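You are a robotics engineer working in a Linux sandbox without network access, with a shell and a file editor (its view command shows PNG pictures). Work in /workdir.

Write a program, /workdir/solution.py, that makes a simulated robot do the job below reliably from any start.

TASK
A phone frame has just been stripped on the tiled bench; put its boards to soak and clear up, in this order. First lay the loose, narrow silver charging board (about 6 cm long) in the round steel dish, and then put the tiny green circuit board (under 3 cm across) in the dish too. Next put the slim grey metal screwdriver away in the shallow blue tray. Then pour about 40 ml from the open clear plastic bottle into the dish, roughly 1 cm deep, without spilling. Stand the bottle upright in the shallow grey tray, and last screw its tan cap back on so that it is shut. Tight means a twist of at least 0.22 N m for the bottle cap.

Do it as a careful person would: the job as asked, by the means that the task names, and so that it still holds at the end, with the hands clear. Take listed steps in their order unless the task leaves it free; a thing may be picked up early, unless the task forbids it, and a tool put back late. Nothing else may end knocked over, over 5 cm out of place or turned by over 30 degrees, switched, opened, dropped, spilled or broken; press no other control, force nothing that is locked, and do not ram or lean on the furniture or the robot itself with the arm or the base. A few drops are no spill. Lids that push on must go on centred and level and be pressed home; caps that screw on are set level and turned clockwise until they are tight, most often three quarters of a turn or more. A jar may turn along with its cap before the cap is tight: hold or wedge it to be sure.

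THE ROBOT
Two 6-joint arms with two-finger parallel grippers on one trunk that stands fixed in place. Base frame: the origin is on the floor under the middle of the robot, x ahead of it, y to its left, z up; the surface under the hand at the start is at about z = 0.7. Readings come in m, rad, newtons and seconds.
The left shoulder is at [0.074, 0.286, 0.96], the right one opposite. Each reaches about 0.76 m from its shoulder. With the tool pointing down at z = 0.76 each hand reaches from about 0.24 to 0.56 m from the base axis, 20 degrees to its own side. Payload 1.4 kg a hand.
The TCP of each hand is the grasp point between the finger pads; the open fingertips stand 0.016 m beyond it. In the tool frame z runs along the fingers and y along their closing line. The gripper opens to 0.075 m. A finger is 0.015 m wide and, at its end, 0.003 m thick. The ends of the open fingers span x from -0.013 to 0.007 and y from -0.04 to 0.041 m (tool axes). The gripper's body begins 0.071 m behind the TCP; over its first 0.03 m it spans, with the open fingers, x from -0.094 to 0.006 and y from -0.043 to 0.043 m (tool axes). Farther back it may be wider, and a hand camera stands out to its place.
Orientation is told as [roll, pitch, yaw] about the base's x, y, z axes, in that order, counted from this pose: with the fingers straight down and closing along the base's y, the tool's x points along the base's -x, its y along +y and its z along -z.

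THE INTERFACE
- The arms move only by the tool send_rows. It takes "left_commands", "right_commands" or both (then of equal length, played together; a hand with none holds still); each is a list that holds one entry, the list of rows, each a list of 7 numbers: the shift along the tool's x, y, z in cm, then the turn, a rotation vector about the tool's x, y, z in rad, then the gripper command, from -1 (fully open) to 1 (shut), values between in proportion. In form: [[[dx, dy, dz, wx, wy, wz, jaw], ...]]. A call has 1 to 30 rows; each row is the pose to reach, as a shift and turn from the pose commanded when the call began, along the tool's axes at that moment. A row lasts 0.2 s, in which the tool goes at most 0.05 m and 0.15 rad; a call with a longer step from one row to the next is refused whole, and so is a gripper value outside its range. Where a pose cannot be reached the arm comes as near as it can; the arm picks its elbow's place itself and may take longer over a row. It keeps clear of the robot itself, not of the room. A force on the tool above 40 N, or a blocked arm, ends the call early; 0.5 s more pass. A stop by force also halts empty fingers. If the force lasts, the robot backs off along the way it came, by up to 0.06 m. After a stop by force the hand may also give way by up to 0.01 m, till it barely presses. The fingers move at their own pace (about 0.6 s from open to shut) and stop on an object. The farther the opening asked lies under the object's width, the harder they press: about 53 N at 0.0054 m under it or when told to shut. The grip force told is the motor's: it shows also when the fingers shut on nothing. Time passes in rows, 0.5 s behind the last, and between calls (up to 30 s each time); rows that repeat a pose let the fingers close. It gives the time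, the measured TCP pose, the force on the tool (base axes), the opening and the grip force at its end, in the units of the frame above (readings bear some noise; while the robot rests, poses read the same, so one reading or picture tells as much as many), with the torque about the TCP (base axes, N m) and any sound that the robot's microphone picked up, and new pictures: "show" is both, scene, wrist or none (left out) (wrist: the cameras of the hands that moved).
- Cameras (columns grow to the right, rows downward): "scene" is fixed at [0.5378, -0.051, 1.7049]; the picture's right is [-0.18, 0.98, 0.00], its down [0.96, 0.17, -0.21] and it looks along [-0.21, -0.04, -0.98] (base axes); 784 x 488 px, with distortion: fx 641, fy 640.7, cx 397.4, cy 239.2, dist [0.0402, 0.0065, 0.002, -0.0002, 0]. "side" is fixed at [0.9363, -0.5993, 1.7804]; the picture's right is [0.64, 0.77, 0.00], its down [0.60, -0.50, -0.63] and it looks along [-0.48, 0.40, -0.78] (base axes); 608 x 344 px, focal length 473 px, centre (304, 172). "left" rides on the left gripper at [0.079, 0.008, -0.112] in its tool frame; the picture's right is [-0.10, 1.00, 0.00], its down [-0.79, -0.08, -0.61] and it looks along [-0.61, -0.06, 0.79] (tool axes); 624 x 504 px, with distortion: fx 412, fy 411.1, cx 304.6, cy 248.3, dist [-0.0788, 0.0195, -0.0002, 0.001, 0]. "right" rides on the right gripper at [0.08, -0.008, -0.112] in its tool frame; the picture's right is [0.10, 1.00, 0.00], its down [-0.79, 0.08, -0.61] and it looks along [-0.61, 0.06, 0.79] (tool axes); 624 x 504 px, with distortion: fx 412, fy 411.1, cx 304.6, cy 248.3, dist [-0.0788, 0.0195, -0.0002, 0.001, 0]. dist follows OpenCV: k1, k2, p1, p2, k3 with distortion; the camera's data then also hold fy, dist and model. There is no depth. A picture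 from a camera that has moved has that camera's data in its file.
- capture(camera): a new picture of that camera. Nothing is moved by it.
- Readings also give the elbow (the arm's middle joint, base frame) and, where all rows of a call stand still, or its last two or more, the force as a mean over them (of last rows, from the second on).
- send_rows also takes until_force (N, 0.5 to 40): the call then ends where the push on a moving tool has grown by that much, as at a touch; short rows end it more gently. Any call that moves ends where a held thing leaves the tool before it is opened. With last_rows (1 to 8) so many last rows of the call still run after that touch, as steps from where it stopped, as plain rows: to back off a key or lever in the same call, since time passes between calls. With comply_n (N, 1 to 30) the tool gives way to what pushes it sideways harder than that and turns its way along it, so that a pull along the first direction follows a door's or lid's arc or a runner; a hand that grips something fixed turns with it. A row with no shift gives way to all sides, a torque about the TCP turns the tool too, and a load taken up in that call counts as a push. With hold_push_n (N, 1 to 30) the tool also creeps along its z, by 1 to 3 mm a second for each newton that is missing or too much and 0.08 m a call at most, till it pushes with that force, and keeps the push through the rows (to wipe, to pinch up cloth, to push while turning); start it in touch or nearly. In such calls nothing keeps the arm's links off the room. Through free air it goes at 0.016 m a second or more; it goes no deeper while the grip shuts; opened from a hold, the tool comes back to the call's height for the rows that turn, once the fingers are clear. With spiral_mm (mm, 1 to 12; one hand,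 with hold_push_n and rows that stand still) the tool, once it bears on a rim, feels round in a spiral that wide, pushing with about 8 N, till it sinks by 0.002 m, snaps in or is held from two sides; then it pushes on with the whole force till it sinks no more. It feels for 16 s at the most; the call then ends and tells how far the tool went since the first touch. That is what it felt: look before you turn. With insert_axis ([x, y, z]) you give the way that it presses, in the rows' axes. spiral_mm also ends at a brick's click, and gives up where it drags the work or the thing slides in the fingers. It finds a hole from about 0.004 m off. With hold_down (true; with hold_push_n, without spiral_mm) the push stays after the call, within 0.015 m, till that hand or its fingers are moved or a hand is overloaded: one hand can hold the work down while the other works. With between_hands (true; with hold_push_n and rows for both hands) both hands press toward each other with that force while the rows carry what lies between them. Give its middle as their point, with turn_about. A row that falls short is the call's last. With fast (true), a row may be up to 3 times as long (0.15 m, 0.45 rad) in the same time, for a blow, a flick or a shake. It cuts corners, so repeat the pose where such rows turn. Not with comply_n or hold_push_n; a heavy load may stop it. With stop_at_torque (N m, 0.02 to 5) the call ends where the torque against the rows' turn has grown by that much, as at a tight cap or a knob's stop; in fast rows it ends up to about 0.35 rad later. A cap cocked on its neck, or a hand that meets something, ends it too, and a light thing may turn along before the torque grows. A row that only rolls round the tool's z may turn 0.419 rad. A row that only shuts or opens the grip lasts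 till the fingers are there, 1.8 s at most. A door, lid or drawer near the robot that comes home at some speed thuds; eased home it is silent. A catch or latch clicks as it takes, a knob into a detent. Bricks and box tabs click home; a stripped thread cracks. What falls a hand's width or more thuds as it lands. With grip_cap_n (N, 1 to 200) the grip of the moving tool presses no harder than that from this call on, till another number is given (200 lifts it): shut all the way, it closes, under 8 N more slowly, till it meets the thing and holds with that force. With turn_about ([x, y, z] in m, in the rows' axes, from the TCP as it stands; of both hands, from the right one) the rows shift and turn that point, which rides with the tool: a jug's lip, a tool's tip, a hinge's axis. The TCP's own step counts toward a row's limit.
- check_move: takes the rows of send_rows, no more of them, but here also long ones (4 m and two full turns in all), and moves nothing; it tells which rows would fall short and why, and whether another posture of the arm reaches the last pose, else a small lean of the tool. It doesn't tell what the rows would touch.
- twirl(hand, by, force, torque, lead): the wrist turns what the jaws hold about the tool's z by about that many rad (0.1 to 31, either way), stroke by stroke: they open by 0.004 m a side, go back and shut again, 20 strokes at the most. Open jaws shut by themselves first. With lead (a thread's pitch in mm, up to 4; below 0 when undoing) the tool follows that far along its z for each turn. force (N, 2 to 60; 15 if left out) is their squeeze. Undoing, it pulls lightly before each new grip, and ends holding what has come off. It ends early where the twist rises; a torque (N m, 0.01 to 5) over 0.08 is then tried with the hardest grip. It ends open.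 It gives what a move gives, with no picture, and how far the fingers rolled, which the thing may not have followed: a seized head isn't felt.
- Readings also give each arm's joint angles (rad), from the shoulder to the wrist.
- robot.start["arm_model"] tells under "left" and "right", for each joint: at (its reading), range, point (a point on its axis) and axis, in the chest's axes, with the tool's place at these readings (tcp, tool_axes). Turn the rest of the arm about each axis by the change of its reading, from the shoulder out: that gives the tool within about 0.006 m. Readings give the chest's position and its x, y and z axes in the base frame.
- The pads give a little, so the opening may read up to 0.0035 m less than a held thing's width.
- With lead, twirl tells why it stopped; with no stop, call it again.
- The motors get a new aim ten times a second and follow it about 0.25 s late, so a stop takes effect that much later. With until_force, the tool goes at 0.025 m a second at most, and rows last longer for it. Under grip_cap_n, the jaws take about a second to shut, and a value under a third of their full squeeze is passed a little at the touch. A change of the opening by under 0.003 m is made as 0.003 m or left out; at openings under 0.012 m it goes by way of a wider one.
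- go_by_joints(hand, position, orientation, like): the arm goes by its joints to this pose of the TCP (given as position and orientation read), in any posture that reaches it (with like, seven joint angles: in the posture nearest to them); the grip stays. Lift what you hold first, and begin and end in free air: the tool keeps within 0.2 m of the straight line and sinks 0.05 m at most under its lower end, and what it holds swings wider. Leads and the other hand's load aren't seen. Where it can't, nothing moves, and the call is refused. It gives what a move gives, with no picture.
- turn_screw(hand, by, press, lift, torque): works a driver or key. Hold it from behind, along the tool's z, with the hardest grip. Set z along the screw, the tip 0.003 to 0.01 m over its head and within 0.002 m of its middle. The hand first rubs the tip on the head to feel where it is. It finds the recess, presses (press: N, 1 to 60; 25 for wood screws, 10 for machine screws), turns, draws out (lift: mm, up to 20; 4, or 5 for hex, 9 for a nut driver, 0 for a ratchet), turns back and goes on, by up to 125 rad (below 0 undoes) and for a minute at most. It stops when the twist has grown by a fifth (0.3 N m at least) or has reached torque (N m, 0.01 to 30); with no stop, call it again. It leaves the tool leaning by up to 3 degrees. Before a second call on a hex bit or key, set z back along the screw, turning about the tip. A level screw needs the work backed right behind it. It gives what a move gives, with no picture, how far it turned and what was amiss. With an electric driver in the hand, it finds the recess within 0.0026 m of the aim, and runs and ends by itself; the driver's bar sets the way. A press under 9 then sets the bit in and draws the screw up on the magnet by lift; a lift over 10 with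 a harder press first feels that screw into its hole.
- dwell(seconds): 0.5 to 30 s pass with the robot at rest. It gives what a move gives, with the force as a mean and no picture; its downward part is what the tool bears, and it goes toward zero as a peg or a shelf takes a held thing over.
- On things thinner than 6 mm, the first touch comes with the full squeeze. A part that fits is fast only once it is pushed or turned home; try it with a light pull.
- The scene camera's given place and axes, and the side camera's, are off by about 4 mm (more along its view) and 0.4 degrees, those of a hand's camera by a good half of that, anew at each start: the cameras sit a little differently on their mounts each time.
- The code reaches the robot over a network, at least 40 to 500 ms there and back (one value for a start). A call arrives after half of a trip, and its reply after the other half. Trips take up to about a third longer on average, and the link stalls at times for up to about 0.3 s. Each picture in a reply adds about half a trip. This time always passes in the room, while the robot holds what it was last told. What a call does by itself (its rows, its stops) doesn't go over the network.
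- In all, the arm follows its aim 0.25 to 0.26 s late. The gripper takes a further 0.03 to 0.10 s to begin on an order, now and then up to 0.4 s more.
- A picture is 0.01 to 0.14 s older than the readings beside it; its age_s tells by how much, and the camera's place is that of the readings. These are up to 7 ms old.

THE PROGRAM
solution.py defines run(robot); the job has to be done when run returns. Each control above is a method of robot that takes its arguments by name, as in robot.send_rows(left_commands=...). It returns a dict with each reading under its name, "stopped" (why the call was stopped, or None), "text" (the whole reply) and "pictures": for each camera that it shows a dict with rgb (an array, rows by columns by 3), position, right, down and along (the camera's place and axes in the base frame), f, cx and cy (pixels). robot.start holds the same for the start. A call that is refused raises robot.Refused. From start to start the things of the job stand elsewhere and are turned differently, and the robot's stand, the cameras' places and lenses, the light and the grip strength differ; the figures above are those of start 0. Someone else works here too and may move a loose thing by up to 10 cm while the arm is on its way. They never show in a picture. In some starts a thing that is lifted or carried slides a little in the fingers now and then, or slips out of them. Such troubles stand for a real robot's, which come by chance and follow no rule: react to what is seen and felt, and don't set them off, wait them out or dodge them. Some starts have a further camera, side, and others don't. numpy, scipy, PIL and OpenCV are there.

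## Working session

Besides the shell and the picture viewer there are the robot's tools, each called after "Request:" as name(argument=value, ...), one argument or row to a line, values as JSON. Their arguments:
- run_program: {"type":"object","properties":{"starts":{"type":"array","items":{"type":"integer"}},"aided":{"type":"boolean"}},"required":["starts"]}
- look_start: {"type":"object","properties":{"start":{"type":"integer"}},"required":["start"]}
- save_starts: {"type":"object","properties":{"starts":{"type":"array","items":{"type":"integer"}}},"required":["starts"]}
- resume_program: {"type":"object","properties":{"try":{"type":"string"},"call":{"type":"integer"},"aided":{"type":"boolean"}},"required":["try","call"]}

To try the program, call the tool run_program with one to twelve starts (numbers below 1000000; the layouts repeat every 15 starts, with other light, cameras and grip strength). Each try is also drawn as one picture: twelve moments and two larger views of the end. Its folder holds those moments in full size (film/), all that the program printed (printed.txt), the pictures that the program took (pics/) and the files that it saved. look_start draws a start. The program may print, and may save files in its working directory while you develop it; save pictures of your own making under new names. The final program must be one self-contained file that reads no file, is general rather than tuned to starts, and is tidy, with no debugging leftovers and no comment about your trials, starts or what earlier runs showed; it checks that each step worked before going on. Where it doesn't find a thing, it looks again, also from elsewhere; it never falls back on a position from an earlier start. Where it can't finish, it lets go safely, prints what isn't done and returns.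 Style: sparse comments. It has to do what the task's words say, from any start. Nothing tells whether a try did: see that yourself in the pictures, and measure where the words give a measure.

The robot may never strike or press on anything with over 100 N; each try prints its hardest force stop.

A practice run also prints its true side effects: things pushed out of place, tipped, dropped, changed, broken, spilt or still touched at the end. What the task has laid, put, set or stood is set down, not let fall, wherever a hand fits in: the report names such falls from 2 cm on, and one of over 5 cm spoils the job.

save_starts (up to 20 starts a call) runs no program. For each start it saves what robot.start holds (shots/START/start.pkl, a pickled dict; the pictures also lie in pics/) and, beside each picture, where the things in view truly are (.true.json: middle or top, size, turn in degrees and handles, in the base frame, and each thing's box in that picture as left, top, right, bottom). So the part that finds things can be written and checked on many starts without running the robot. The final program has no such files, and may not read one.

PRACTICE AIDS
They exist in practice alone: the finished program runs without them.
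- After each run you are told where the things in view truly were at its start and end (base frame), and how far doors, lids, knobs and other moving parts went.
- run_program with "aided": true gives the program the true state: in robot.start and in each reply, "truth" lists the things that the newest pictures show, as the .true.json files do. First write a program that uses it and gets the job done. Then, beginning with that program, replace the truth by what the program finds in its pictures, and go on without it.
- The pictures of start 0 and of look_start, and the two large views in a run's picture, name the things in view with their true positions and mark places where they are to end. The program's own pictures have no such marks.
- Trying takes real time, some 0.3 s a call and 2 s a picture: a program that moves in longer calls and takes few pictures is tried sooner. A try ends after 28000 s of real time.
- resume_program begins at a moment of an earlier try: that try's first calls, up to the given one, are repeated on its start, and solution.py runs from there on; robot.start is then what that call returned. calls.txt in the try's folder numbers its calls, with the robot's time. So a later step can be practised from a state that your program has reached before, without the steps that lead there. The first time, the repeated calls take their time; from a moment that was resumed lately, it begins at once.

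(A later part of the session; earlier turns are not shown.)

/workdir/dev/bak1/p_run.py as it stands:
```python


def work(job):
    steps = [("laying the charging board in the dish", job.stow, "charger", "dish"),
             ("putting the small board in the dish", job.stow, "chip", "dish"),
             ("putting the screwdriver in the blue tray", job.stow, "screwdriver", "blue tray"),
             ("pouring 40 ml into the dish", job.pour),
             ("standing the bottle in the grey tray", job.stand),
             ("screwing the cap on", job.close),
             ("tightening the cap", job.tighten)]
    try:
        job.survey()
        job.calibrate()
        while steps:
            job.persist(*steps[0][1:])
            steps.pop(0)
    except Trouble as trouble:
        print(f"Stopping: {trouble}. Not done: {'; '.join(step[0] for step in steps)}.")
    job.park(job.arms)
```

```bash
cd /workdir/dev; cat p_world.py p_plan.py p_eyes.py
```

```text
def prism(points, half, corner=0.0, wall=0.0):
    """Signed distance to a centred upright box with rounded corners, hollow if it has a wall."""
    corner = min(corner, *half[:2])
    x, y, z = np.moveaxis(abs(points) - half + [corner, corner, 0], -1, 0)
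    side = np.hypot(np.maximum(x, 0), np.maximum(y, 0)) + np.minimum(np.maximum(x, y), 0) - corner
    side = abs(side + wall / 2) - wall / 2 if wall else side
    return np.hypot(np.maximum(side, 0), np.maximum(z, 0)) + np.minimum(np.maximum(side, z), 0)


def flanks(profile, eye):
    """The outline of an upright body of revolution as seen from eye, and its tangents."""
    r, _, z = gaussian_filter1d(along(profile, 800)[0], 5, axis=0, mode="nearest").T
    slope = np.gradient(r) / np.gradient(z)
    cos = (r - (z - eye[2]) * slope) / np.hypot(*eye[:2])
    r, z, slope, cos = np.array([r, z, slope, cos])[:, np.logical_and.accumulate(abs(cos) < 0.95)]
    points, tangents = [np.zeros((0, 3))], [np.zeros((0, 3))]
    for side in (-1, 1) if len(r) > 1 else ():
        out = heading(bearing(eye) + side * np.arccos(cos))
        line = out * r[:, None] + UP * z[:, None]
        even = KDTree(line).query(along(line, 70)[0])[1]
        points.append(line[even])
        tangents.append(np.cross(out - UP * slope[:, None], line - eye)[even])
    return np.vstack(points), np.vstack(tangents)


class Thing:
    def __init__(self, name, pose, floor=BENCH):
        self.name, self.shape, self.pose, self.floor = name, SHAPES[name], np.array(pose, float), floor
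        self.capped = False

    @property
    def foot(self):
        return np.r_[self.pose[:2], self.floor]

    def shifted(self, shift):
        other = copy.copy(self)
        other.pose = self.pose + shift
        return other

    def distance(self, points):
        shape = self.shape
        local = (points - self.foot) @ turn_about(UP, self.pose[2])
        return prism(local, [*shape.outline.max(0), shape.top], 0.01 if shape.period else shape.radius, shape.wall)

    def carry(self, points):
        return points @ turn_about(UP, self.pose[2]).T + self.foot

    def edge(self, eye):
        """The outline seen from eye, in the thing's own frame, and its tangents in the room."""
        shape, M = self.shape, turn_about(UP, self.pose[2])
        if self.name == "bottle":
            points, tangents = flanks(BOTTLE, eye - self.foot)
            if self.capped:
                rim, way = along(np.c_[disc(0.016), np.full(36, 0.159)], 90)
                points, tangents = np.vstack([points, rim]), np.vstack([tangents, way])
            return points @ M, tangents
        points = shape.points + UP * shape.height
        if shape.taper is not None:
            wall = shape.normals - UP * shape.taper / shape.height
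            faces = (((eye - self.foot) @ M - points) * wall).sum(1) > 0
            points = points - np.outer(faces, UP * shape.height) - faces[:, None] * shape.normals * shape.taper
        return points, shape.tangents @ M.T


def match_things(view, things, reach):
    view.matches = []
    for thing in things:
        points, tangents = thing.edge(view.t)
        if len(points):
            good, pixels, normals = view.match(thing.carry(points), tangents, reach)
            view.matches += [(thing, points[good], pixels, normals)] if good.sum() >= 12 else []


def refine(views, thing, reaches, rise=1e-5):
    """Slide the thing, and lift it by about rise, till its outline lies on edges; tells how many points do."""
    moved, pull = np.zeros(4), np.array([0.02, 0.02, rise, 0.3]) ** -2.0
    for reach in np.repeat(reaches, 2):
        rows = [np.zeros((0, 5))]
        for view in views:
            match_things(view, [thing], reach)
            for _, points, *seen in view.matches:
                miss, gain = view.misfit(thing.carry(points), *seen)
                rows.append(np.c_[miss, gain, np.cross(thing.carry(points) - thing.foot, gain)[:, 2]])
        miss, J = np.vstack(rows)[:, 0], np.vstack(rows)[:, 1:]
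        weight = 0.25 / ((reach / 5) ** 2 + miss ** 2)
        step = np.linalg.solve(np.diag(pull) + J.T * weight @ J, -pull * moved - J.T @ (weight * miss))
        moved, thing.pose, thing.floor = moved + step, thing.pose + step[[0, 1, 3]], thing.floor + step[2]
    return (abs(miss) < 1).sum()


def agreement(view):
    """How many matched edge points of the view the model explains, and their share."""
    misses = [view.misfit(thing.carry(points), *seen)[0] for thing, points, *seen in view.matches]
    close = abs(np.concatenate(misses + [[9]])) < 1
    return close.sum(), close.mean()


def fit_mount(arm, views):
    """Move the hand's camera till the fingers lie where its pictures, laid over each other, show them."""
    arm.eye, view = arm.told_eye, copy.copy(views[0])
    view.image, view.free = np.mean([each.image for each in views], 0), np.ones_like(view.free)
    edges = [along(finger(FINGER_EDGE, side, view.width)[::side], 50) for side in (-1, 1)]
    points, tangents = (np.vstack(part) @ view.axes.T for part in zip(*edges))
    for reach in (16, 16, 12, 8, 5, 3, 3):
        view.place()
        good, pixels, normals = view.match(view.tcp + points, tangents, reach, np.array([1.0, 0, 0]))
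        miss, gain = view.misfit(view.tcp + points[good], pixels, normals)
        weight = 1 / np.hypot(miss, reach / 2)
        arm.eye = arm.eye + np.linalg.lstsq(gain * weight[:, None], miss * weight, rcond=None)[0] @ view.axes
    for each in views:
        each.place()


def aim_roughly(view, things, span):
    """Turn the view's camera, by up to span, so that the things' outlines fall on edges."""
    edges = [thing.edge(view.t) for thing in things]
    points = np.vstack([thing.carry(edge[0]) for thing, edge in zip(things, edges)])
    way = view.slopes(points, np.vstack([edge[1] for edge in edges])) @ [1, 1j]
    slope = cv2.Sobel(view.image, -1, 1, 0) + 1j * cv2.Sobel(view.image, -1, 0, 1)
    edge = (slope ** 2).sum(2)
    edge = edge / (abs(edge) + max(25 * np.median(abs(edge)), 0.03)) * view.free
    edge = cv2.GaussianBlur(np.float32(np.dstack([edge.real, edge.imag])), (0, 0), 2.5)
    edge[[0, -1]], edge[:, [0, -1]] = 0, 0
    facing, best = -np.conj(way / (abs(way) + 1e-9)) ** 2, (-np.inf, None)
    tilts = np.array(list(itertools.product(np.arange(-span, span, rad(0.35)), repeat=2)))
    for roll in np.arange(-span, span + 1e-3, rad(1)):
        rolled = view.t + (points - view.t) @ turn(view.R[:, 2] * roll)
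        flow = [view.slopes(rolled, np.cross(rolled - view.t, axis)) for axis in view.R.T[:2]]
        found = view.sample(view.project(rolled) + np.tensordot(tilts, flow, 1), edge)
        fit = found[..., 0] @ facing.real - found[..., 1] @ facing.imag
        best = max(best, (fit.max(), tuple(view.R @ [*tilts[fit.argmax()], roll])))
    view.noise[3:] += best[1]
    view.place()


def adjust(views, things, arms=(), scale=0.5, rounds=3):
    """Fit the things' poses, the arms' faults and each view's own error to the matched edges."""
    blocks = [(thing, thing.pose, thing.pose.copy(), np.array([0.02, 0.02, 0.3])) for thing in things]
    blocks += [(arm, arm.faults, arm.USUAL_FAULTS, arm.FAULT_SPREAD) for arm in arms] + [(view, view.noise, 0, view.spread) for view in views]
    ends = np.cumsum([len(block[1]) for block in blocks])
    columns = {id(block[0]): np.arange(end - len(block[1]), end) for block, end in zip(blocks, ends)}
    for _ in range(rounds):
        pull = np.concatenate([spread ** -2.0 for *_, spread in blocks])
        for view in views:
            pull[columns[id(view)]] /= 1 + np.mean((view.noise / view.spread) ** 2) / 4
        H, g = np.diag(pull), pull * np.concatenate([value - mean for _, value, mean, _ in blocks])
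        for view in views:
            for thing, points, pixels, normals in view.matches:
                points = thing.carry(points)
                miss, gain = view.misfit(points, pixels, normals)
                camera = -np.hstack([gain, np.cross(points - view.t, gain)])
                parts = [(view, camera), (thing, np.c_[gain[:, :2], np.cross(points - thing.foot, gain)[:, 2]])]
                parts += [(view.arm, camera @ view.moves)] if view.arm else []
                at, J = (np.hstack(part) for part in zip(*[(columns[id(owner)], J) for owner, J in parts if id(owner) in columns]))
                weight = 0.25 / (scale ** 2 + miss ** 2)
                H[np.ix_(at, at)] += J.T @ (J * weight[:, None])
                g[at] += J.T @ (weight * miss)
        step = np.linalg.solve(H, -g)
        for owner, value, *_ in blocks:
            value += step[columns[id(owner)]]
        for view in views:
            view.place()
    return H


@functools.cache
def hand_balls(width):
    """Balls (x, y, z, radius) that cover the hand, in the tool's frame."""
    balls = [(0.079, 0, -0.112, 0.027), (0.035, 0, -0.125, 0.025)] + [(-0.044, 0, z, 0.04) for z in (-0.13, -0.18, -0.23)]
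    balls += [(x, y, -0.083, 0.017) for x in np.linspace(-0.083, -0.005, 4) for y in np.linspace(-0.045, 0.045, 4)]
    for z, r in ((0.0145, 0.0015), (0.005, 0.002), (-0.005, 0.003), (-0.016, 0.004), (-0.03, 0.007), (-0.048, 0.01)):
        spine = np.linspace(0.76 * z - 0.016 + r, 0.0065 - r, 3)
        balls += [(x, side * (width / 2 + r), z, r) for x in spine for side in (-1, 1)]
    return np.array(balls)


def balls_of(arm):
    return np.vstack([hand_balls(round(arm.width, 3)), *([arm.hold.balls] if arm.hold else [])])


def bulk(arm, postures):
    """Centres and radii of balls that cover the arm, its hand and its load in these postures."""
    q, balls = np.array(postures), balls_of(arm)
    p, R, _, P = arm.forward(q + arm.error(q))
    links = np.linspace(P[:, 1:4], P[:, 2:5], 8, axis=1).reshape(len(q), -1, 3)
    centres = np.hstack([p[:, None] + balls[:, :3] @ flip(R), links]).reshape(-1, 3) + arm.shift
    return centres, np.tile(np.r_[balls[:, 3], [0.04] * links.shape[1]], len(q))


class Hold:
    """A thing in the hand, with its frame given in the tool's."""

    def __init__(self, thing, p, R):
        self.thing, self.name, self.taken, shape = thing, thing.name, (p, R), thing.shape
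        yaw = thing.pose[2] if shape.period else bearing(R[:, 1]) - np.pi / 2
        self.foot, self.axes = (thing.foot - p) @ R, R.T @ turn_about(UP, yaw)
        rings = np.vstack([shape.points[::4] + UP * z for z in np.linspace(0, shape.top, int(shape.top / 0.025) + 1)])
        if self.name == "screwdriver":
            # Pictures tell least about where along its length it lies.
            rings[:, 0] *= 1.4
        self.balls = np.c_[self.foot + rings @ self.axes.T, np.zeros(len(rings))]

    def tool(self, foot, axes):
        R = axes @ self.axes.T
        return foot - R @ self.foot, R


# Centre, half size and corner radius of the robot's crossbar and shoulders, and of what bounds its work space.
BODY = [((0, 0, 0.833), (0.166, 0.6, 0.027), 0), *[((0.06, y, 0.9), (0.065, 0.065, 0.135), 0.065) for y in (-0.3, 0.3)]]
BOUNDS = [((1.15, 0, 1.23), (0.5, 1, 0.3), 0), ((0.5, 1.03, 1), (1, 0.5, 1), 0)]
HOVER = UP * 0.05
GAZE = np.array([-0.37, 0, 0.93])


class Room:
    """Where the things are, and how the arms get round them."""

    def __init__(self, robot):
        self.robot, self.arms = robot, [Arm(robot, hand) for hand in HANDS]
        self.things, self.parked, self.claims = {}, set(), {}
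        self.berth, self.apart = 0.04, 0.025
        self.random = np.random.default_rng(0)

    def other(self, arm):
        return self.arms[arm is self.arms[0]]

    def distance_to(self, arm, points, postures=None):
        """How far the points are from the arm, its hand and its load, wherever it is or is about to be."""
        centres, radii = bulk(arm, postures or [arm.q, *self.claims.get(arm, [])])
        gaps, nearest = KDTree(centres).query(points)
        return gaps - radii[nearest]

    def clearance(self, arm, q, balls, skip=(), sink=0.0):
        """The least gap between the balls and anything; fingers and load may come nearer to the bench by sink."""
        centres, as_read = (p[..., None, :] + balls[:, :3] @ flip(R) for p, R in (arm.pose(q), arm.forward(q)[:2]))
        gaps = [centres[..., 2] - BENCH + sink * (balls[:, 3] < 0.012)]
        gaps += [prism(points - centre, *size) for points, boxes in ((as_read, BODY), (centres, BOUNDS)) for centre, *size in boxes]
        gaps += [thing.distance(centres) for name, thing in self.things.items() if name not in skip]
        if self.other(arm) not in self.parked:
            gaps.append(self.distance_to(self.other(arm), centres) - self.apart)
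        return (np.min(gaps, 0) - balls[:, 3]).min(-1)

    def strain(self, arm, p, R, balls, skip=(), shifts=(0 * HOVER, HOVER / 2, HOVER)):
        """A cost for each pose and its shifts that grows without bound near a joint's limit or an obstacle."""
        joints, margins = zip(*[arm.reach(p + shift, R) for shift in shifts])
        margin, gap = np.min(margins, 0) - 0.02, np.zeros(len(p))
        if margin.max() > 0:
            gap[margin > 0] = np.min([self.clearance(arm, q[margin > 0], balls, skip, 0.03) for q in joints], 0)
        return np.where(gap > 0, 0.04 / (abs(margin) + 0.01) + 0.004 / (abs(gap) + 0.0005), np.inf)

    def route(self, arm, goal, skip=()):
        """Two waypoints that lead clear of everything; a load stays low, near upright and over the bench."""
        balls, best = balls_of(arm), np.linspace(arm.q, goal, 4)
        for spread in (0, 0.15, 0.4, 0.25, 0.1, *[0.8, 0.4, 0.2, 0.1, 0.05] * 3):
            noise = self.random.normal(size=(50 if spread else 1, 4, 6)) * np.array([[0], [1], [1], [0]])
            ways = best + noise * np.linspace(0, spread, len(noise))[:, None, None]
            q = np.linspace(ways[:, :-1], ways[:, 1:], 12, axis=2).reshape(len(ways), -1, 6)
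            p, R = arm.pose(q)
            gap = self.clearance(arm, q, balls, skip)
            wanted = np.min([gap[:, [end]] + 0.3 * norm(p - p[:, [end]], axis=2) for end in (0, -1)], 0).clip(max=self.berth)
            lack = np.maximum(wanted - gap, 0).max(1) + np.maximum(min(0.04, arm.slack(best).min()) - arm.slack(ways).min(1), 0)
            cost = 200 * lack + norm(np.diff(ways, axis=1), axis=2).sum(1)
            if arm.hold:
                upright, ahead = (R @ arm.hold.axes)[..., 2, 2], p[..., 0]
                cost += 10 * p[..., 2].mean(1)
                for value, slack in ((upright, 0.1), (ahead, 0)):
                    cost += 30 * np.maximum(value[:, [0, -1]].min(1) - slack - value.min(1), 0)
            best, lack = ways[cost.argmin()], lack[cost.argmin()]
            if lack < 0.001 and spread < 0.2:
                break
        if lack > self.berth / 2:
            raise Trouble(f"there is no clear way for the {arm.hand} arm")
        return best[1:]

    def go(self, arm, p, R, skip=()):
        if not self.claims:
            self.park([self.other(arm)])
        self.parked.discard(arm)
        arm.glide(self.route(arm, arm.solve(p, R), skip), 0.6 if arm.hold else 1)

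    def park(self, arms):
        self.claims = {}
        for arm in arms:
            if arm not in self.parked:
                lean = np.arccos(-arm.hold.axes[2, 2]) if arm.hold else 0.0
                p = arm.base + [0.16 + 0.24 * np.sin(lean), 0.13 * np.sign(arm.base[1]), 0.97]
                arm.glide(self.route(arm, arm.solve(p, tool_axes(0.0, lean))), 0.6 if arm.hold else 1)
                self.parked.add(arm)

    def lookouts(self, arm, points, nearest=0.2):
        """Random clear poses of the hand, and which of the points its camera sees from each."""
        aims, spread = self.random.choice(points, 1500), self.random.uniform
        yaw, (roll, side, lean) = bearing(aims - arm.base), rad(spread([-90, -20, -25], [90, 20, 55], (len(aims), 3))).T
        R = turn(heading(yaw) * side[:, None]) @ turn(heading(yaw - np.pi / 2) * lean[:, None]) @ tool_axes(yaw + roll)
        p = aims - R @ arm.eye - R @ GAZE * spread(nearest, 0.38, (len(aims), 1))
        q, margin = arm.reach(p, R)
        good = (margin > 0.12) & (self.clearance(arm, q, hand_balls(FULL_OPENING)) > self.berth + 0.01)
        p, R = p[good], R[good]
        x, y, z = np.moveaxis((points - (p + R @ arm.eye)[:, None]) @ R @ arm.lens, 2, 0)
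        return p, R, (abs(x) < 0.65 * z) & (y > -0.52 * z) & (y < 0.12 * z) & (z < 0.45)


LANDMARKS = ("blue tray", "grey tray", "phone", "dish")
AREA = np.array([[0.17, -0.48], [0.78, 0.56]])


class Eyes(Room):
    """Finds the things, and learns from them how the arms truly stand."""

    def __init__(self, robot):
        super().__init__(robot)
        self.scene = self.latest = self.before = self.front = None
        self.lifted, self.released, self.finished, self.doubts = set(), set(), set(), []

    def shoot(self, arm):
        return HandView(self.robot.capture(camera=arm.hand)["pictures"][arm.hand], arm)

    def overhead(self):
        view = View(self.robot.capture(camera="scene")["pictures"]["scene"])
        view.noise[:] = self.scene.noise if self.scene else 0
        view.place()
        for arm in self.arms:
            view.hide(*bulk(arm, [arm.q]))
        return view

    def detect(self, view, name, old=None, least=-0.3):
        """The thing at its best fit in the view, favouring its old place; None if nothing fits."""
        low, high = old.pose[:2] + [[-0.13], [0.13]] if old and view.arm else AREA
        larger = [self.things[other] for other in itertools.takewhile(name.__ne__, SHAPES) if other in self.things]
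        scores, poses = view.scores(name, low, high, view.without(larger), self.front)
        if old:
            scores += 0.4 * np.exp(-(norm(poses[:, :2] - old.pose[:2], axis=1) / 0.03) ** 2)
        if name in GRIPS:
            scores[np.min([norm(poses[:, :2] - arm.base[:2], axis=1) for arm in self.arms], 0) > 0.58] = -9
        for doubted in self.doubts:
            scores -= 0.7 * (doubted.name == name and not view.arm) * (norm(poses[:, :2] - doubted.pose[:2], axis=1) < 0.025)
        return Thing(name, poses[scores.argmax()]) if scores.max() > least else None

    def survey(self):
        """Clear the overhead camera's sight and bring all things' places up to date."""
        self.park(self.arms)
        view = self.latest = self.overhead()
        if not self.scene:
            self.front = view.bench_front()
        for name in SHAPES:
            if name in self.finished or any(arm.hold and arm.hold.name == name for arm in self.arms):
                continue
            old = self.things.pop(name, None)
            if new := self.detect(view, name, old):
                if name in LANDMARKS:
                    refine([view], new, (4, 3, 2))
                self.things[name] = old if old and norm(new.foot - old.foot) < 0.004 else new

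    def find(self, name):
        """Search with the free hands' cameras, from high up, for what the overhead one does not show."""
        x, y = grid(*(np.arange(low, high, 0.025) for low, high in AREA.T))
        unseen = np.c_[x, y, 0 * x + BENCH][x > self.front]
        for arm in [arm for arm in self.arms for _ in range(8) if not arm.hold]:
            if name in self.things or not len(unseen):
                break
            p, R, seen = self.lookouts(arm, unseen, 0.28)
            counts = seen.sum(1) * (p[:, 2] > BENCH + 0.18)
            if counts.max(initial=0) > 8:
                self.go(arm, p[counts.argmax()], R[counts.argmax()])
                view = self.shoot(arm)
                if found := self.detect(view, name, least=0.1):
                    self.things[name] = found
                view.free = cv2.erode(view.free, np.ones((61, 61)))
                unseen = unseen[~(seen[counts.argmax()] & view.shows(view.project(unseen)))]
        if name not in self.things:
            raise Trouble(f"the {name} is not to be seen")

    def need(self, *names):
        self.survey()
        for name in names:
            self.find(name)

    def calibrate(self):
        """Picture the large things from very different postures and fit each arm's faults to them."""
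        self.scene = None
        self.survey()
        self.scene, marks = self.latest, [self.things[name] for name in LANDMARKS if name in self.things]
        if len(marks) < 2:
            raise Trouble("too few things are in sight to check the arms against")
        points, views = np.vstack([mark.carry(mark.shape.points) for mark in marks]), [self.scene]
        match_things(self.scene, marks, 2.5)
        for arm in self.arms:
            self.berth, own, first = 0.04, [], HandView(self.robot.start["pictures"][arm.hand], arm)
            self.park([self.other(arm)])
            for count in range(12):
                p, R, seen = self.lookouts(arm, points, 0.3 if len(own) < 3 else 0.18)
                q = arm.reach(p, R)[0]
                novelty = np.min([norm((q - view.q) * [1.5, 1.5, 1.5, 1, 1, 0.6], axis=1) for view in own] or [1], 0)
                k = (novelty * np.minimum(seen.sum(1), 110 if own else 400)).argmax()
                self.go(arm, p[k], R[k])
                view = self.shoot(arm)
                fit_mount(arm, [view, first, *own])
                if self.register(view, marks, rad(3 if own else 8)):
                    own.append(view)
                    for slack in (10, 0.1):
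                        view.spread = view.spread * slack
                        adjust(views + own, marks, self.arms, scale=1 if slack > 1 else 0.5)
                self.berth = 0.04 if len(own) < 3 else 0.02
                if len(own) == 8:
                    break
            if len(own) < 5:
                raise Trouble(f"the {arm.hand} hand's camera does not agree with the overhead one")
            views += own
            for _ in range(2):
                for view in views:
                    match_things(view, marks, 2.5)
                adjust(views, marks, self.arms)
        self.berth, self.front = 0.015, self.scene.bench_front()
        return True

    @staticmethod
    def register(view, marks, span):
        aim_roughly(view, marks, span)
        spread, view.spread = view.spread, np.repeat([0.015, 0.06], 3)
        for reach in (12, 8, 5, 3):
            match_things(view, marks, reach)
            adjust([view], [], scale=reach / 5)
        view.spread, (count, share) = spread, agreement(view)
        return count > 40 and share > 0.5

    def look(self, arm, name):
        """Find a thing again from close by, as the hand sees it."""
        view, old = self.shoot(arm), self.things.pop(name)
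        new = self.detect(view, name, old)
        if not new:
            self.doubts.append(old)
            raise Trouble(f"the {name} is not where it was seen")
        refine([view], new, (6, 4, 2.5))
        self.things[name] = new
        return new
```

```bash
cd /workdir/dev; cat p_job.py
```

```text
# Spots to pinch a thing at are x, y, heading in degrees, width and cost. The chip is too thin for a leaning hand,
# and the fingers stop just under its width, since a harder pinch can shoot it away.
Grip = collections.namedtuple("Grip", "opening shut force leans spots")
LEANS = range(-32, 44, 4)
GRIPS = {"charger": Grip(0.034, 0, 25, LEANS, [(0, 0, 0, 0.016, 0)]),
         "chip": Grip(0.043, 0.0185, 200, [0], [(0.011, 0, angle, 0.0235, abs(angle + 7) / 20) for angle in (-13, -7, -1)]),
         "screwdriver": Grip(0.028, 0, 25, LEANS, [(-0.002, 0, 0, 0.008, 0)]),
         "cap": Grip(0.054, 0, 200, [0], [(0, 0, angle, 0.032, 0) for angle in range(0, 180, 20)])}
FLOORS = {"dish": 0.004, "blue tray": 0.002, "grey tray": 0.002}
CARRY = UP * 0.04


class Tidier(Eyes):
    """Carries small things to where they belong."""

    def places(self, arm, name, home):
        """Foot, yaw, tilt and cost of each way to lay the thing in its home."""
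        box = self.things[home]
        spots = [np.linspace(-0.03, 0.03, 3) * (home != "dish")] * 2
        x, y, yaw, tilt = grid(*map(np.unique, spots), rad(np.arange(0, 360, 10)), rad(range(-30, 31, 10) if name == "chip" else [0]))
        lift = FLOORS[home] + 0.0015 + (name == "chip") * (0.005 + 0.014 * abs(tilt))
        return box.carry(np.c_[x, y, lift]), yaw, tilt, 10 * np.hypot(x, y) + 2 * tilt ** 2

    def waysides(self, home):
        """Free spots among the things, from which the arm nearer to the home could take over."""
        things, goal = list(self.things.values()), self.things[home].foot
        feet = self.random.dirichlet([0.3] * len(things), 400) @ [thing.foot for thing in things] * [1, 1, 0] + UP * BENCH
        feet = feet[(norm(feet - goal, axis=1) < 0.25) & (feet[:, 0] > self.front + 0.05)]
        feet = feet[np.all([thing.distance(feet) > 0.04 for thing in things], 0)][:40]
        spot, yaw = grid(range(len(feet)), rad(np.arange(0, 360, 20)))
        way = feet[spot] - min((arm.base + UP * BENCH for arm in self.arms), key=lambda base: norm(base - goal))
        return feet[spot] + UP * 0.0015, yaw, 0 * yaw, 20 * abs(norm(way, axis=1) - 0.36) + abs(np.sin(yaw - bearing(way)))

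    def choose_place(self, arm, hold, width, feet, yaw, tilt, cost):
        p, R = hold.tool(feet, turn_about(UP, yaw) @ turn_about(hold.axes[1], tilt))
        balls = np.vstack([hand_balls(round(width + 0.009, 3)), hold.balls])
        cost = cost + self.strain(arm, p, R, balls, [hold.name], [0, CARRY / 2, CARRY])
        cost = cost + 0.1 * norm(arm.reach(p, R)[0] - arm.q, axis=1)
        return cost.min(), p[cost.argmin()], R[cost.argmin()]

    def choose_grip(self, thing, places):
        """The cost, arm, tool pose and width of the easiest pinch from which one of the places is in reach."""
        grip = GRIPS[thing.name]
        kind, half_turn, lean = grid(range(len(grip.spots)), [0, np.pi], rad(grip.leans))
        x, y, angle, width, extra = np.array(grip.spots, float)[kind].T
        R = tool_axes(thing.pose[2] + rad(angle) + half_turn, lean)
        p, best = thing.carry(np.c_[x, y, 0 * x]) - fingertips(R, lean), (np.inf,)
        # A fingertip that sinks beyond the bench's front catches on it.
        extra[p[:, 0] - abs(R[:, 0, 1]) * grip.opening / 2 < self.front + 0.005] = np.inf
        for arm, goals in zip(self.arms, places):
            cost = self.strain(arm, p, R, hand_balls(grip.opening), [thing.name]) + 4 * lean ** 2 + extra
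            cost += 0.3 * norm(arm.reach(p + HOVER, R)[0] - arm.q, axis=1)
            for k in np.argsort(cost):
                if cost[k] < best[0]:
                    total = cost[k] + self.choose_place(arm, Hold(thing, p[k], R[k]), width[k], *goals)[0]
                    best = (total, arm, p[k], R[k], width[k]) if total < best[0] else best
        return best

    def best_grip(self, thing, home):
        best = self.choose_grip(thing, [self.places(arm, thing.name, home) for arm in self.arms])
        if len(best) == 1:
            cost, *rest = self.choose_grip(thing, [self.waysides(home)] * 2)
            return cost + 5, *rest
        return best

    def drag(self, name, home):
        """Slide a thing that no hand can pinch to a better spot, under the closed fingertips."""
        thing, ways = self.things[name], []
        others = [other for other in self.things.values() if other is not thing]
        for shift in heading(rad(np.arange(0, 360, 30))) * 0.05:
            swept = np.linspace(0, shift, 6)[:, None] + thing.carry(thing.shape.points)
            gaps = np.min([other.distance(swept) for other in others], (0, 2))
            if gaps.min() >= min(gaps[0], 0.005) and swept[-1, :, 0].min() > self.front + 0.02:
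                cost = self.best_grip(thing.shifted(shift), home)[0]
                ways.append((min(cost, 20) + 20 * norm(thing.foot + shift - self.things[home].foot) - 20 * gaps[-1], shift))
        shift = min(ways, key=lambda way: way[0], default=(0, UP * 0))[1]
        yaw, lean = grid(rad(np.arange(0, 360, 15)), rad(LEANS))
        R = tool_axes(yaw, lean)
        p = thing.foot + UP * thing.shape.top - fingertips(R, lean)
        costs = [self.strain(arm, p, R, hand_balls(0), [name], [0, HOVER, shift, shift + HOVER]) + lean ** 2 for arm in self.arms]
        side, k = divmod(cheapest(np.ravel(costs), f"no hand can get at the {name}"), len(p))
        arm, p, R = self.arms[side], p[k], R[k]
        arm.jaw = -0.2
        self.go(arm, p + HOVER, R)
        p = p - thing.foot + self.look(arm, name).foot
        arm.grip(0, grip_cap_n=15)
        arm.land(p, R, 3)
        p[2] = arm.pose()[0][2]
        arm.line(p + shift, R, step=0.004, push=3)
        arm.line(p + shift + HOVER, R, step=0.006)

    def pick(self, name, home):
        """The arm that has picked the thing up; None if it had to be dragged first."""
        grip = GRIPS[name]
        for looks in range(5):
            _, *best = self.best_grip(self.things[name], home)
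            if not best:
                return self.drag(name, home)
            arm, p, R, width = best
            if looks and arm.is_near(p + HOVER, R):
                break
            arm.jaw = 1 - 2 * grip.opening / FULL_OPENING
            self.go(arm, p + HOVER, R)
            self.look(arm, name)
        else:
            raise Trouble(f"the {name} does not hold still")
        arm.land(p, R, 3)
        arm.grip(grip.shut, rows=5, grip_cap_n=grip.force)
        if abs(arm.width - width) > 0.0035 or arm.value("grasp_force") < 6:
            self.doubts += [self.things[name]] * (name != "chip")
            raise Trouble(f"the {name} is not between the fingers")
        arm.hold = Hold(self.things.pop(name), p, R)
        self.lifted.add(name)
        self.released.discard(name)
        arm.line(p + CARRY, R, step=0.006)
        return arm

    def fetch(self, name, home):
        """The arm that holds the thing and reaches its home; None if it has only been brought nearer."""
        arm = self.holder()
        if not arm:
            self.find(name)
            arm = self.pick(name, home)
        if not arm or np.isfinite(self.choose_place(arm, arm.hold, arm.width, *self.places(arm, name, home))[0]):
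            return arm
        cost, p, R = self.choose_place(arm, arm.hold, arm.width, *self.waysides(home))
        cheapest(cost, f"there is no place in reach for the {name}")
        self.go(arm, p + CARRY, R)
        self.set_down(arm, p, R)

    def put(self, arm, home):
        for looks in range(5):
            cost, p, R = self.choose_place(arm, arm.hold, arm.width, *self.places(arm, arm.hold.name, home))
            cheapest(cost, f"the {home} is out of reach")
            if looks and arm.is_near(p + CARRY, R):
                return self.set_down(arm, p, R)
            self.go(arm, p + CARRY, R)
            self.look(arm, home)
        raise Trouble(f"the {home} does not hold still")

    def set_down(self, arm, p, R):
        arm.settle(p + UP * 0.032, R, 0.0015, 3)
        arm.line(p, R, step=0.005)
        arm.grip(max(arm.width + 0.012, 0.019))
        arm.hold = None
        arm.line(p + HOVER, R, step=0.008)

    def holder(self):
        return next((arm for arm in self.arms if arm.hold), None)

    def recover(self):
        """After a mishap: let empty fingers open, and draw back from the bench and the bottle."""
        for arm in self.arms:
            if arm in self.parked:
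                continue
            if not arm.holds:
                arm.hold = None
                with contextlib.suppress(Trouble):
                    arm.grip(min(arm.width + 0.012, FULL_OPENING), grip_cap_n=200)
            back = CARRY if arm.hold else -0.045 * arm.pose()[1][:, 2]
            for shift in (back, back, CARRY, [0.02, 0, 0], CARRY):
                (p, R), bottle = arm.pose(), self.things.get("bottle")
                if p[2] < BENCH + 0.045 or bottle and bottle.distance(p) < 0.035:
                    with contextlib.suppress(Trouble):
                        arm.line(p + shift, R, step=0.008)

    def put_back(self):
        """Set down what is held where it was taken."""
        if arm := self.holder():
            p, R = arm.hold.taken
            self.go(arm, p + UP * 0.015, R)
            arm.line(p, R, step=0.003)
            self.things[arm.hold.name], arm.hold = arm.hold.thing, None
            self.recover()

    def persist(self, step, *arguments, tries=14):
        """Repeat a step till it reports success."""
        for _ in range(tries):
            try:
                if step(*arguments):
                    return
            except (Trouble, LookupError, ValueError) as trouble:
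                print(f"Trying again: {trouble}.")
                self.recover()
        raise Trouble("it would not work after several tries")

    def stow(self, name, home):
        """One try at getting the thing into its home; tells whether it is seen to lie there."""
        if not self.holder():
            self.need(home)
            if name not in self.lifted:
                self.before = self.interior(home)
            elif self.lies_in(name, home):
                self.finished.add(name)
                self.things.pop(name, None)
                return True
        if arm := self.fetch(name, home):
            self.put(arm, home)
            self.released.add(name)

    def lies_in(self, name, home):
        """Two of three signs will do: it was let go there, something new shows there, it shows nowhere else."""
        change = self.interior(home) - self.before
        change = cv2.GaussianBlur(norm(change - np.median(change, (0, 1)), axis=2), (0, 0), 1.5)
        shows = (change > 0.12).sum() * 1e-6 > 0.25 * cv2.contourArea(np.float32(SHAPES[name].outline))
        return sum([name in self.released, shows, name not in self.things]) >= 2

    def interior(self, home):
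        """The floor of a dish or tray in the last overhead picture, in cells of a millimetre."""
        box = self.things[home]
        half = box.shape.outline.max(0) - 0.01
        x, y = np.meshgrid(*(np.arange(-size, size, 0.001) for size in half))
        cells = self.latest.sample(self.latest.project(box.carry(np.dstack([x, y, 0 * x + 0.005]))))
        return cells * (bool(box.shape.period) | (np.hypot(x, y) < half[0]))[..., None]


def fingertips(R, lean):
    """The way from the TCP to where the leaning fingertips touch the bench."""
    return R[..., 0] * np.clip(0.02 * lean, -0.004, 0.004)[:, None] + R[..., 2] * 0.016
```

```bash
cd /workdir/dev; cat p_pour.py p_cap.py p_run.py
```

```text
LIP = np.array([0.012, 0, 0.156])
TILTS, LIP_HEIGHTS = rad([60, 75, 85, 95, 105, 118]), [0.135, 0.095, 0.074, 0.066, 0.064, 0.064]
ROLLS = rad([100, 50, 0, -50, -100])
BACK_OFF = 0.09
DOSE, ML_PER_M = 40, 4700
ML_PER_DEGREE = rad([96, 100, 104, 108, 118]), [12, 9, 5.5, 3.5, 1.5]
DEPTHS = np.arange(-24, 88) * 0.00025


def depth_in(before, after, known):
    """The liquid's depth, from two unrolled pictures of the dish's far wall and its depth in the first.

    Refraction lifts the floor's edge, which tells the depth roughly; the top of the bluer band tells it closely."""
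    old, new = (np.gradient(np.exp(wall[..., 0]), axis=0)[12:] for wall in (before, after))
    lift = np.argmax([(old[:36] * new[k:k + 36]).sum() / norm(new[k:k + 36]) for k in range(24)])
    rough = known + (DEPTHS[lift] - DEPTHS[0]) / 0.37
    steps = np.correlate(np.median((after - before)[..., 1], 1), np.repeat([0.1, -0.1], 10), "same") * (DEPTHS < 0.018)
    top = DEPTHS[steps > 0.028].max(initial=0)
    if top < known + 0.002:
        return rough
    close = DEPTHS[(steps * (DEPTHS > top - 0.0025)).argmax()]
    return close + 0.3 * np.clip(rough - close, -0.002, 0.002)


class Pourer(Tidier):
    """Pours with one hand while the other hand's camera watches the level."""

    def __init__(self, robot):
        super().__init__(robot)
        self.poured, self.tilt = 0, rad(88)

    def tilted(self, hold, tilt, toward, spin):
        """The tool's pose that keeps the bottle's lip over the dish."""
        frame = turn_about(UP, toward) @ turn_about([0, 1.0, 0], tilt)
        lip = self.things["dish"].foot + UP * np.interp(tilt, TILTS, LIP_HEIGHTS) - heading(toward) * 0.008
        return hold.tool(lip - frame @ LIP, frame @ turn_about(UP, spin))

    def choose_pour(self, arm, hold):
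        toward, spin = grid(rad(np.arange(0, 360, 10)), rad(np.arange(-100, 101, 10)))
        balls = np.vstack([hand_balls(0.07), hold.balls])
        cost = 0.4 * abs(spin) + np.mean([self.strain(arm, *self.tilted(hold, tilt, toward, spin), balls, ["bottle"], [0])
                                          for tilt in TILTS], 0)
        return cost.min(), toward[cost.argmin()], spin[cost.argmin()]

    def capping_strain(self, arm, feet):
        return np.mean([self.strain(arm, feet + UP * LIP[2], tool_axes(bearing(feet - arm.base) + roll), hand_balls(0.04), ["bottle", "cap"])
                        for roll in ROLLS], 0)

    def choose_stand(self, arm, hold):
        """Where in the grey tray the bottle can be stood, let go of, and capped from above."""
        x, y = grid(np.linspace(-0.04, 0.04, 5), [-0.01, 0, 0.01])
        feet = self.things["grey tray"].carry(np.c_[x, y, 0 * x + FLOORS["grey tray"]])
        spot, yaw = grid(range(len(x)), rad(np.arange(0, 360, 10)))
        p, R = hold.tool(feet[spot], turn_about(UP, yaw))
        cost = (5 * abs(x) + 20 * abs(y) + 2 * np.min([self.capping_strain(each, feet) for each in self.arms], 0))[spot]
        cost += self.strain(arm, p, R, hand_balls(FULL_OPENING), ["bottle"], [0, CARRY, -R[:, :, 2] * BACK_OFF])
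        return cost.min(), p[cost.argmin()], R[cost.argmin()]

    def choose_clasp(self, bottle):
        """The arm and tool pose for taking the bottle by its sides."""
        least, best = np.inf, None
        for arm, lean, height in itertools.product(self.arms, rad([58, 65]), (0.075, 0.085)):
            yaw = bearing(bottle.foot - arm.base) + rad(np.arange(-60, 61, 5))
            p, R = np.tile(bottle.foot + UP * height, (len(yaw), 1)), tool_axes(yaw, lean)
            cost = self.strain(arm, p, R, hand_balls(FULL_OPENING), ["bottle"], [0, UP * 0.015, -R[:, :, 2] * BACK_OFF])
            k = (cost + 0.3 * norm(arm.reach(p, R)[0] - arm.q, axis=1) + 0.3 * abs(yaw - yaw.mean())).argmin()
            if cost[k] < least:
                hold = Hold(bottle, p[k], R[k])
                total = cost[k] + self.choose_pour(arm, hold)[0] + self.choose_stand(arm, hold)[0]
                least, best = (total, (arm, p[k], R[k])) if total < least else (least, best)
        if not best:
            raise Trouble("no hand can get at the bottle")
        return best

    def look_at_bottle(self, views, span):
        """Fit the bottle's outline from first guesses up to span round its last place."""
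        old, shifts = self.things["bottle"], np.arange(-span, span + 1e-6, 0.01)
        guesses = [old.shifted([x, y, 0]) for x in shifts for y in shifts]
        counts = [refine(views, guess, (12, 6, 2.5), 0.002) for guess in guesses]
        if max(counts) < 35 * (len(views) + 1):
            self.doubts.append(old)
            raise Trouble("the bottle is not where it was seen")
        found = guesses[np.argmax(counts)]
        self.things["bottle"] = old.shifted(found.pose - old.pose)
        return found.foot

    def look_across(self, view):
        """Correct the bottle's place only across the line of sight."""
        bottle, seen = self.things["bottle"], copy.copy(self.things["bottle"])
        refine([view], seen, (12, 6, 2.5), 0.002)
        across = heading(bearing(bottle.foot - view.t) + np.pi / 2)
        bottle.pose = bottle.pose + across * np.clip((seen.foot - bottle.foot) @ across, -0.006, 0.006)

    def clasp(self, arm, p, R, just_seen=False):
        """Close in on the bottle by sight, since it only just fits between the fingers."""
        arm.jaw, back, grasp = -1.0, -R[:, 2] * BACK_OFF, p - self.things["bottle"].foot
        self.go(arm, p + back, R)
        for share, span in ((1, 0.03), (0.7, 0.01)):
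            arm.line(p + back * share, R)
            if just_seen:
                self.look_across(self.shoot(arm))
            else:
                self.look_at_bottle([self.shoot(arm)], span)
            p = self.things["bottle"].foot + grasp
            arm.line(p + back * share, R)
        arm.settle(p + back * 0.6, R, 0.0006)
        arm.line(p, R, step=0.005)
        arm.grip(0, rows=4, grip_cap_n=200)
        if not 0.06 < arm.width < 0.072:
            raise Trouble("the bottle is not between the fingers")

    def unclasp(self, arm):
        arm.grip(FULL_OPENING)
        p, R = arm.pose()
        arm.line(p - R[:, 2] * BACK_OFF, R, step=0.006)

    def take_bottle(self):
        self.need("bottle", "dish", "grey tray")
        arm, p, R = self.choose_clasp(self.things["bottle"])
        self.clasp(arm, p, R)
        p, R = arm.pose()
        arm.hold = Hold(self.things.pop("bottle"), p, R)
        arm.line(p + UP * 0.015, R, step=0.004)
        arm.line(p + UP * 0.015 - R[:, 2] * BACK_OFF / 2, R, step=0.008)
        return arm

    def choose_watch(self, arm, pourer):
        """A pose from which the free hand sees the dish's far wall, low enough for the liquid to show."""
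        dish = self.things["dish"]
        yaw, roll, slope, distance = grid(rad(np.arange(0, 360, 15)), rad(np.arange(-90, 91, 30)), rad([30, 35, 42]), [0.22, 0.26, 0.3, 0.34, 0.38])
        sight = heading(yaw) * np.cos(slope)[:, None] - UP * np.sin(slope)[:, None]
        R = turn(sight * roll[:, None]) @ tool_axes(yaw, np.arccos(-GAZE[0]) - slope)
        eyes = dish.foot + UP * 0.02 - sight * distance[:, None]
        p = eyes - R @ arm.eye
        cost = self.strain(arm, p, R, hand_balls(FULL_OPENING), shifts=[0]) + 6 * distance + 2 * slope + 0.1 * abs(roll)
        rays = np.linspace(dish.foot + UP * 0.012 + heading(yaw + np.array([[-0.7], [0], [0.7]])) * 0.038, eyes, 30)
        gaps = [thing.distance(rays) for thing in self.things.values() if thing is not dish]
        gaps.append(self.distance_to(pourer, rays, self.claims[pourer][:1]) - 0.007)
        cost = np.where(np.min(gaps, (0, 1, 2)) > 0, cost + 0.1 / (p[:, 0] - 0.16).clip(1e-3), np.inf)
        k = cheapest(cost, "the free hand cannot watch the dish")
        return p[k], R[k]

    def prepare_pour(self, arm):
        """Bring both hands into place, so far apart that the robot will not halt them with the bottle tilted."""
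        watcher = self.other(arm)
        for _ in range(5):
            dish, (cost, *way) = self.things["dish"], self.choose_pour(arm, arm.hold)
            cheapest(cost, "the dish is out of the bottle's reach")
            self.claims = {arm: [arm.solve(*self.tilted(arm.hold, tilt, *way)) for tilt in TILTS]}
            watcher.jaw = -1.0
            self.go(watcher, *self.choose_watch(watcher, arm))
            if norm(self.look(watcher, "dish").foot - dish.foot) < 0.012:
                self.go(arm, *self.tilted(arm.hold, TILTS[0], *way))
                poses, way_over = [self.tilted(arm.hold, tilt, *way) for tilt in TILTS], watcher.pose()[0] - dish.foot
                if not arm.is_hindered([arm.solve(p + way_over / norm(way_over) * 0.015, R) for p, R in poses]):
                    return way
                self.apart += 0.012
        raise Trouble("the hands cannot take up their places at the dish")

    def gauge(self, arm, first, dish, known):
        """The still liquid's depth; first is the hand's picture of the dish at the known depth."""
        z, around = np.meshgrid(DEPTHS + FLOORS["dish"], np.linspace(-0.7, 0.7, 70), indexing="ij")
        wall = dish.foot + heading(bearing(dish.foot - first.t) + around) * (0.0368 + 0.18 * z)[..., None] + UP * z[..., None]
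        depths = [self.poured / ML_PER_M]
        while len(depths) < 2 or len(depths) < 6 and abs(depths[-1] - depths[-2]) > 0.0007:
            self.robot.dwell(seconds=1.5)
            view, seen = self.shoot(arm), copy.copy(dish)
            # A resting arm creeps.
            view.t, view.R = first.t + view.given[0] - first.given[0], view.given[1] @ first.given[1].T @ first.R
            if refine([view], seen, (6, 4, 2.5)) < 30 or norm(seen.foot - dish.foot) > 0.006:
                raise Trouble("the dish is no longer under the bottle")
            depths.append(depth_in(first.sample(first.project(wall)), view.sample(view.project(wall)), known))
        return np.median(depths[1:][-3:]) if len(depths) == 6 else depths[-1]

    def pour(self):
        """Let out a little at a time, tilting back in between, since only still liquid shows its level."""
        arm = self.holder() or self.take_bottle()
        if "dish" not in self.things:
            self.need("dish")
        way, watcher = self.prepare_pour(arm), self.other(arm)
        first, dish, known = self.shoot(watcher), copy.copy(self.things["dish"]), self.poured / ML_PER_M
        if refine([first], dish, (6, 4, 2.5), 0.003) < 30 or norm(dish.foot - self.things["dish"].foot) > 0.01:
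            self.things.pop("dish")
            raise Trouble("the dish is not under the bottle")
        for _ in range(16):
            if self.poured > DOSE - 2.5 or self.tilt >= TILTS[-1]:
                break
            tilt = min(self.tilt + rad(min(24, DOSE - self.poured) / np.interp(self.tilt, *ML_PER_DEGREE)), TILTS[-1])
            path = [arm.solve(*self.tilted(arm.hold, each, *way)) for each in tilt - (tilt - TILTS[0]) * np.linspace(1, 0, 26) ** 2]
            try:
                arm.follow(path)
                self.tilt = tilt
                self.robot.dwell(seconds=3)
                arm.follow(path[::-2] + path[:1])
            except Stopped:
                arm.glide(path[:1], 0.6)
                if not arm.holds:
                    raise
            self.poured = self.gauge(watcher, first, dish, known) * ML_PER_M
        self.claims = {}
        if self.poured < 0.8 * DOSE:
            print(f"Not done in full: only about {self.poured:.0f} ml came out of the bottle.")
        return True

    def stand(self):
        arm = self.holder() or self.take_bottle()
        for _ in range(2):
            cost, p, R = self.choose_stand(arm, arm.hold)
            cheapest(cost, "the grey tray is out of the bottle's reach")
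            self.go(arm, p + CARRY, R)
            view, tray = self.overhead(), self.things["grey tray"].foot[:2]
            scores, poses = view.scores("grey tray", tray - 0.11, tray + 0.11, view.free)
            if norm(poses[scores.argmax(), :2] - tray) < 0.012:
                break
            self.need("grey tray")
        else:
            self.go(arm, p + CARRY, R)
        arm.line(p + UP * 0.015, R, step=0.008)
        arm.settle(p + UP * 0.015, R)
        arm.line(p, R, step=0.003, push=2)
        (p, R), hold, arm.hold = arm.pose(), arm.hold, None
        self.things["bottle"] = Thing("bottle", (p + R @ hold.foot) * [1, 1, 0], BENCH + FLOORS["grey tray"])
        self.unclasp(arm)
        self.look_at_bottle([self.shoot(arm)], 0.01)
        self.finished.add("bottle")
        return True


CAP_GRASP, TORQUE = 0.152, 0.4
# The cap's way onto the neck: outward and up from the mouth (mm), tilt (degrees), and mm a row.
HOOK = [(-4, 8, 27, 20), (-4, 8, 27, 20), (-4, -3, 27, 2), (5, -3, 27, 1), (5, -8, 0, 1), (0, -13, 0, 2)]


class Capper(Pourer):
    """Runs the cap on with one hand, and tightens it while the other hand holds the bottle."""

    def __init__(self, robot):
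        super().__init__(robot)
        self.misses = 0

    def places(self, arm, name, home):
        if home != "bottle":
            return super().places(arm, name, home)
        feet = self.things[home].foot[None]
        return feet + UP * (LIP[2] + 0.008), bearing(feet - arm.base), np.zeros(1), self.capping_strain(arm, feet)

    def on_axis(self, arm, point, roll, grasp=np.zeros(3)):
        """The tool's pose that puts the grasp, a point in its own frame, there."""
        R = tool_axes(bearing(point - arm.base) + roll)
        return point - R @ grasp, R

    def sight_cap(self, arm):
        """Picture the held cap over the bottle, and note where it sits in the fingers."""
        view = self.shoot(arm)
        foot = view.tcp + view.axes @ arm.hold.foot
        cap = Thing("cap", foot * [1, 1, 0], foot[2])
        if refine([view], cap, (12, 8, 4, 2.5), 0.002) >= 18:
            arm.hold.foot = (cap.foot - view.tcp) @ view.axes * [1, 0, 1]
        return view

    def seat_cap(self, arm):
        """Line the cap up by two views at right angles, hook its tilted rim over the neck, and level it."""
        mouth, views = self.things["bottle"].foot + UP * LIP[2], []
        self.go(arm, *self.on_axis(arm, mouth + UP * 0.025, ROLLS[2], arm.hold.foot))
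        mouth = self.look_at_bottle([self.sight_cap(arm)], 0.03) + UP * LIP[2]
        for roll in (ROLLS[2], ROLLS[0]):
            arm.line(*self.on_axis(arm, mouth + UP * 0.008, roll, arm.hold.foot))
            views.append(self.sight_cap(arm))
        mouth, grasp = self.look_at_bottle(views, 0.01) + UP * LIP[2], arm.hold.foot
        yaw, aim = bearing(mouth - arm.base), mouth + self.random.normal(size=3) * [1, 1, 0] * min(self.misses, 3) * 0.0006
        for out, up, tilt, step in HOOK:
            R = turn_about(heading(yaw - np.pi / 2), rad(tilt)) @ tool_axes(yaw + ROLLS[0])
            arm.line(aim + (heading(yaw) * out + UP * up) / 1000 - R @ grasp, R, step / 1000, 0.035, grasp)
        if arm.pose()[0][2] - grasp[2] > mouth[2] - 0.008:
            self.misses += 1
            raise Trouble("the cap does not go over the neck")
        return mouth

    def twist(self, arm, centre, first, last, grasp=np.zeros(3), step=0.08, **options):
        rolls = np.linspace(first, last, int(abs(last - first) / step) + 2)[1:]
        arm.follow([arm.solve(*self.on_axis(arm, centre, roll, grasp)) for roll in rolls], **options)

    def leave_cap(self, arm):
        arm.follow([arm.q] * 4)
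        arm.grip(0.05)
        p, R = arm.pose()
        arm.line(p + HOVER, R, step=0.008)

    def close(self):
        """Put the cap on and run it down its thread."""
        if not self.holder():
            if "cap" in self.finished:
                return True
            self.survey()
        if arm := self.fetch("cap", "bottle"):
            self.finished.discard("cap")
            mouth = self.seat_cap(arm)
            self.finished.add("cap")
            arm.follow([arm.q] * 4, push=8)
            (p, R), grasp = arm.pose(), arm.hold.foot
            self.twist(arm, p + R @ grasp, ROLLS[0], ROLLS[-1], grasp, push=8)
            if arm.pose()[0][2] - grasp[2] > mouth[2] - 0.012:
                self.twist(arm, p + R @ grasp, ROLLS[-1], ROLLS[0], grasp, push=3)
                raise Trouble("the cap does not run down its thread")
            arm.hold = None
            self.leave_cap(arm)
            return True

    def choose_hands(self, foot):
        """The arm that turns the cap with its range of roll, and the pose in which the other one holds the bottle."""
        best, rolls = (np.inf,), rad(np.arange(105, -106, -7.5))
        for arm in self.arms:
            other, top = self.other(arm), foot + UP * CAP_GRASP
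            p, R = np.tile(top, (len(rolls), 1)), tool_axes(bearing(top - arm.base) + rolls)
            free = np.isfinite(self.strain(arm, p, R, hand_balls(0.05), ["bottle"]))
            hands = top + hand_balls(0.05)[:, :3] @ flip(R)
            yaw, lean, height = grid(bearing(foot - other.base) + rad(np.arange(-60, 61, 10)), rad([65, 70, 75]), [0.075, 0.085, 0.095])
            R = tool_axes(yaw, lean)
            p = foot + UP * height[:, None] - R[:, :, 2] * 0.004
            cost = self.strain(other, p, R, hand_balls(FULL_OPENING), ["bottle"], [0, -R[:, :, 2] * BACK_OFF])
            for k in np.flatnonzero(cost < np.inf):
                gaps = (self.distance_to(other, hands, [other.solve(p[k], R[k])]) - hand_balls(0.05)[:, 3]).min(1)
                clear = np.flatnonzero(free & (gaps > 0.008))
                stroke = max(np.split(clear, np.flatnonzero(np.diff(clear) > 1) + 1), key=len)
                if len(stroke) > 3 and (total := cost[k] + 8 / len(stroke)) < best[0]:
                    best = total, arm, rolls[stroke[[0, -1]]], p[k], R[k]
        return best

    def tighten(self):
        """One hand holds the bottle while the other turns the cap till it resists."""
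        self.park(self.arms)
        self.things["bottle"].capped = True
        cost, *plan = self.choose_hands(self.things["bottle"].foot)
        cheapest(cost, "the hands cannot get at bottle and cap together")
        arm, (first, last), p, R = plan
        other, grasp, arm.jaw = self.other(arm), p - self.things["bottle"].foot, -0.5
        self.go(arm, *self.on_axis(arm, self.things["bottle"].foot + UP * CAP_GRASP + HOVER, first))
        top = self.look_at_bottle([self.shoot(arm)], 0.03) + UP * CAP_GRASP
        arm.line(*self.on_axis(arm, top, first), step=0.008)
        self.claims = {arm: []}
        self.clasp(other, self.things["bottle"].foot + grasp, R, just_seen=True)
        tight = False
        for _ in range(int(rad(500) / (first - last))):
            arm.settle(*self.on_axis(arm, top, first))
            arm.grip(0, rows=4, grip_cap_n=200)
            if not 0.027 < arm.width < 0.035:
                break
            if tight := self.resists(arm, top, first, last):
                break
            arm.grip(0.05)
            self.twist(arm, top, last, first)
        arm.grip(0.05)
        self.unclasp(other)
        self.leave_cap(arm)
        self.claims = {}
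        self.look_at_bottle([self.shoot(arm)], 0.01)
        return tight

    def resists(self, arm, top, roll, last):
        """Turn the gripped cap; it counts as tight when it stops the hand twice at nearly the same place."""
        stops = 0
        while roll > last:
            try:
                self.twist(arm, top, roll, last, stop_at_torque=TORQUE)
                return False
            except Stopped as stop:
                if "torque" not in str(stop):
                    raise
            begun, roll = roll, wrap(bearing(-arm.pose()[1][:, 0]) - bearing(top - arm.base))
            if stops and begun - roll < rad(20):
                return True
            stops += 1


def run(robot):
    job = Capper(robot)
    steps = [("finding the things", job.calibrate),
             ("laying the charging board in the dish", job.stow, "charger", "dish"),
             ("putting the small board in the dish", job.stow, "chip", "dish"),
             ("putting the screwdriver in the blue tray", job.stow, "screwdriver", "blue tray"),
             ("pouring 40 ml into the dish", job.pour),
             ("standing the bottle in the grey tray", job.stand),
             ("screwing the cap on", job.close),
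             ("tightening the cap", job.tighten)]
    try:
        while steps:
            job.persist(*steps[0][1:])
            steps.pop(0)
    except Trouble as trouble:
        print(f"Stopping: {trouble}. Not done: {'; '.join(step[0] for step in steps)}.")
        with contextlib.suppress(Trouble):
            job.put_back()
    with contextlib.suppress(Trouble):
        job.park(job.arms)
```

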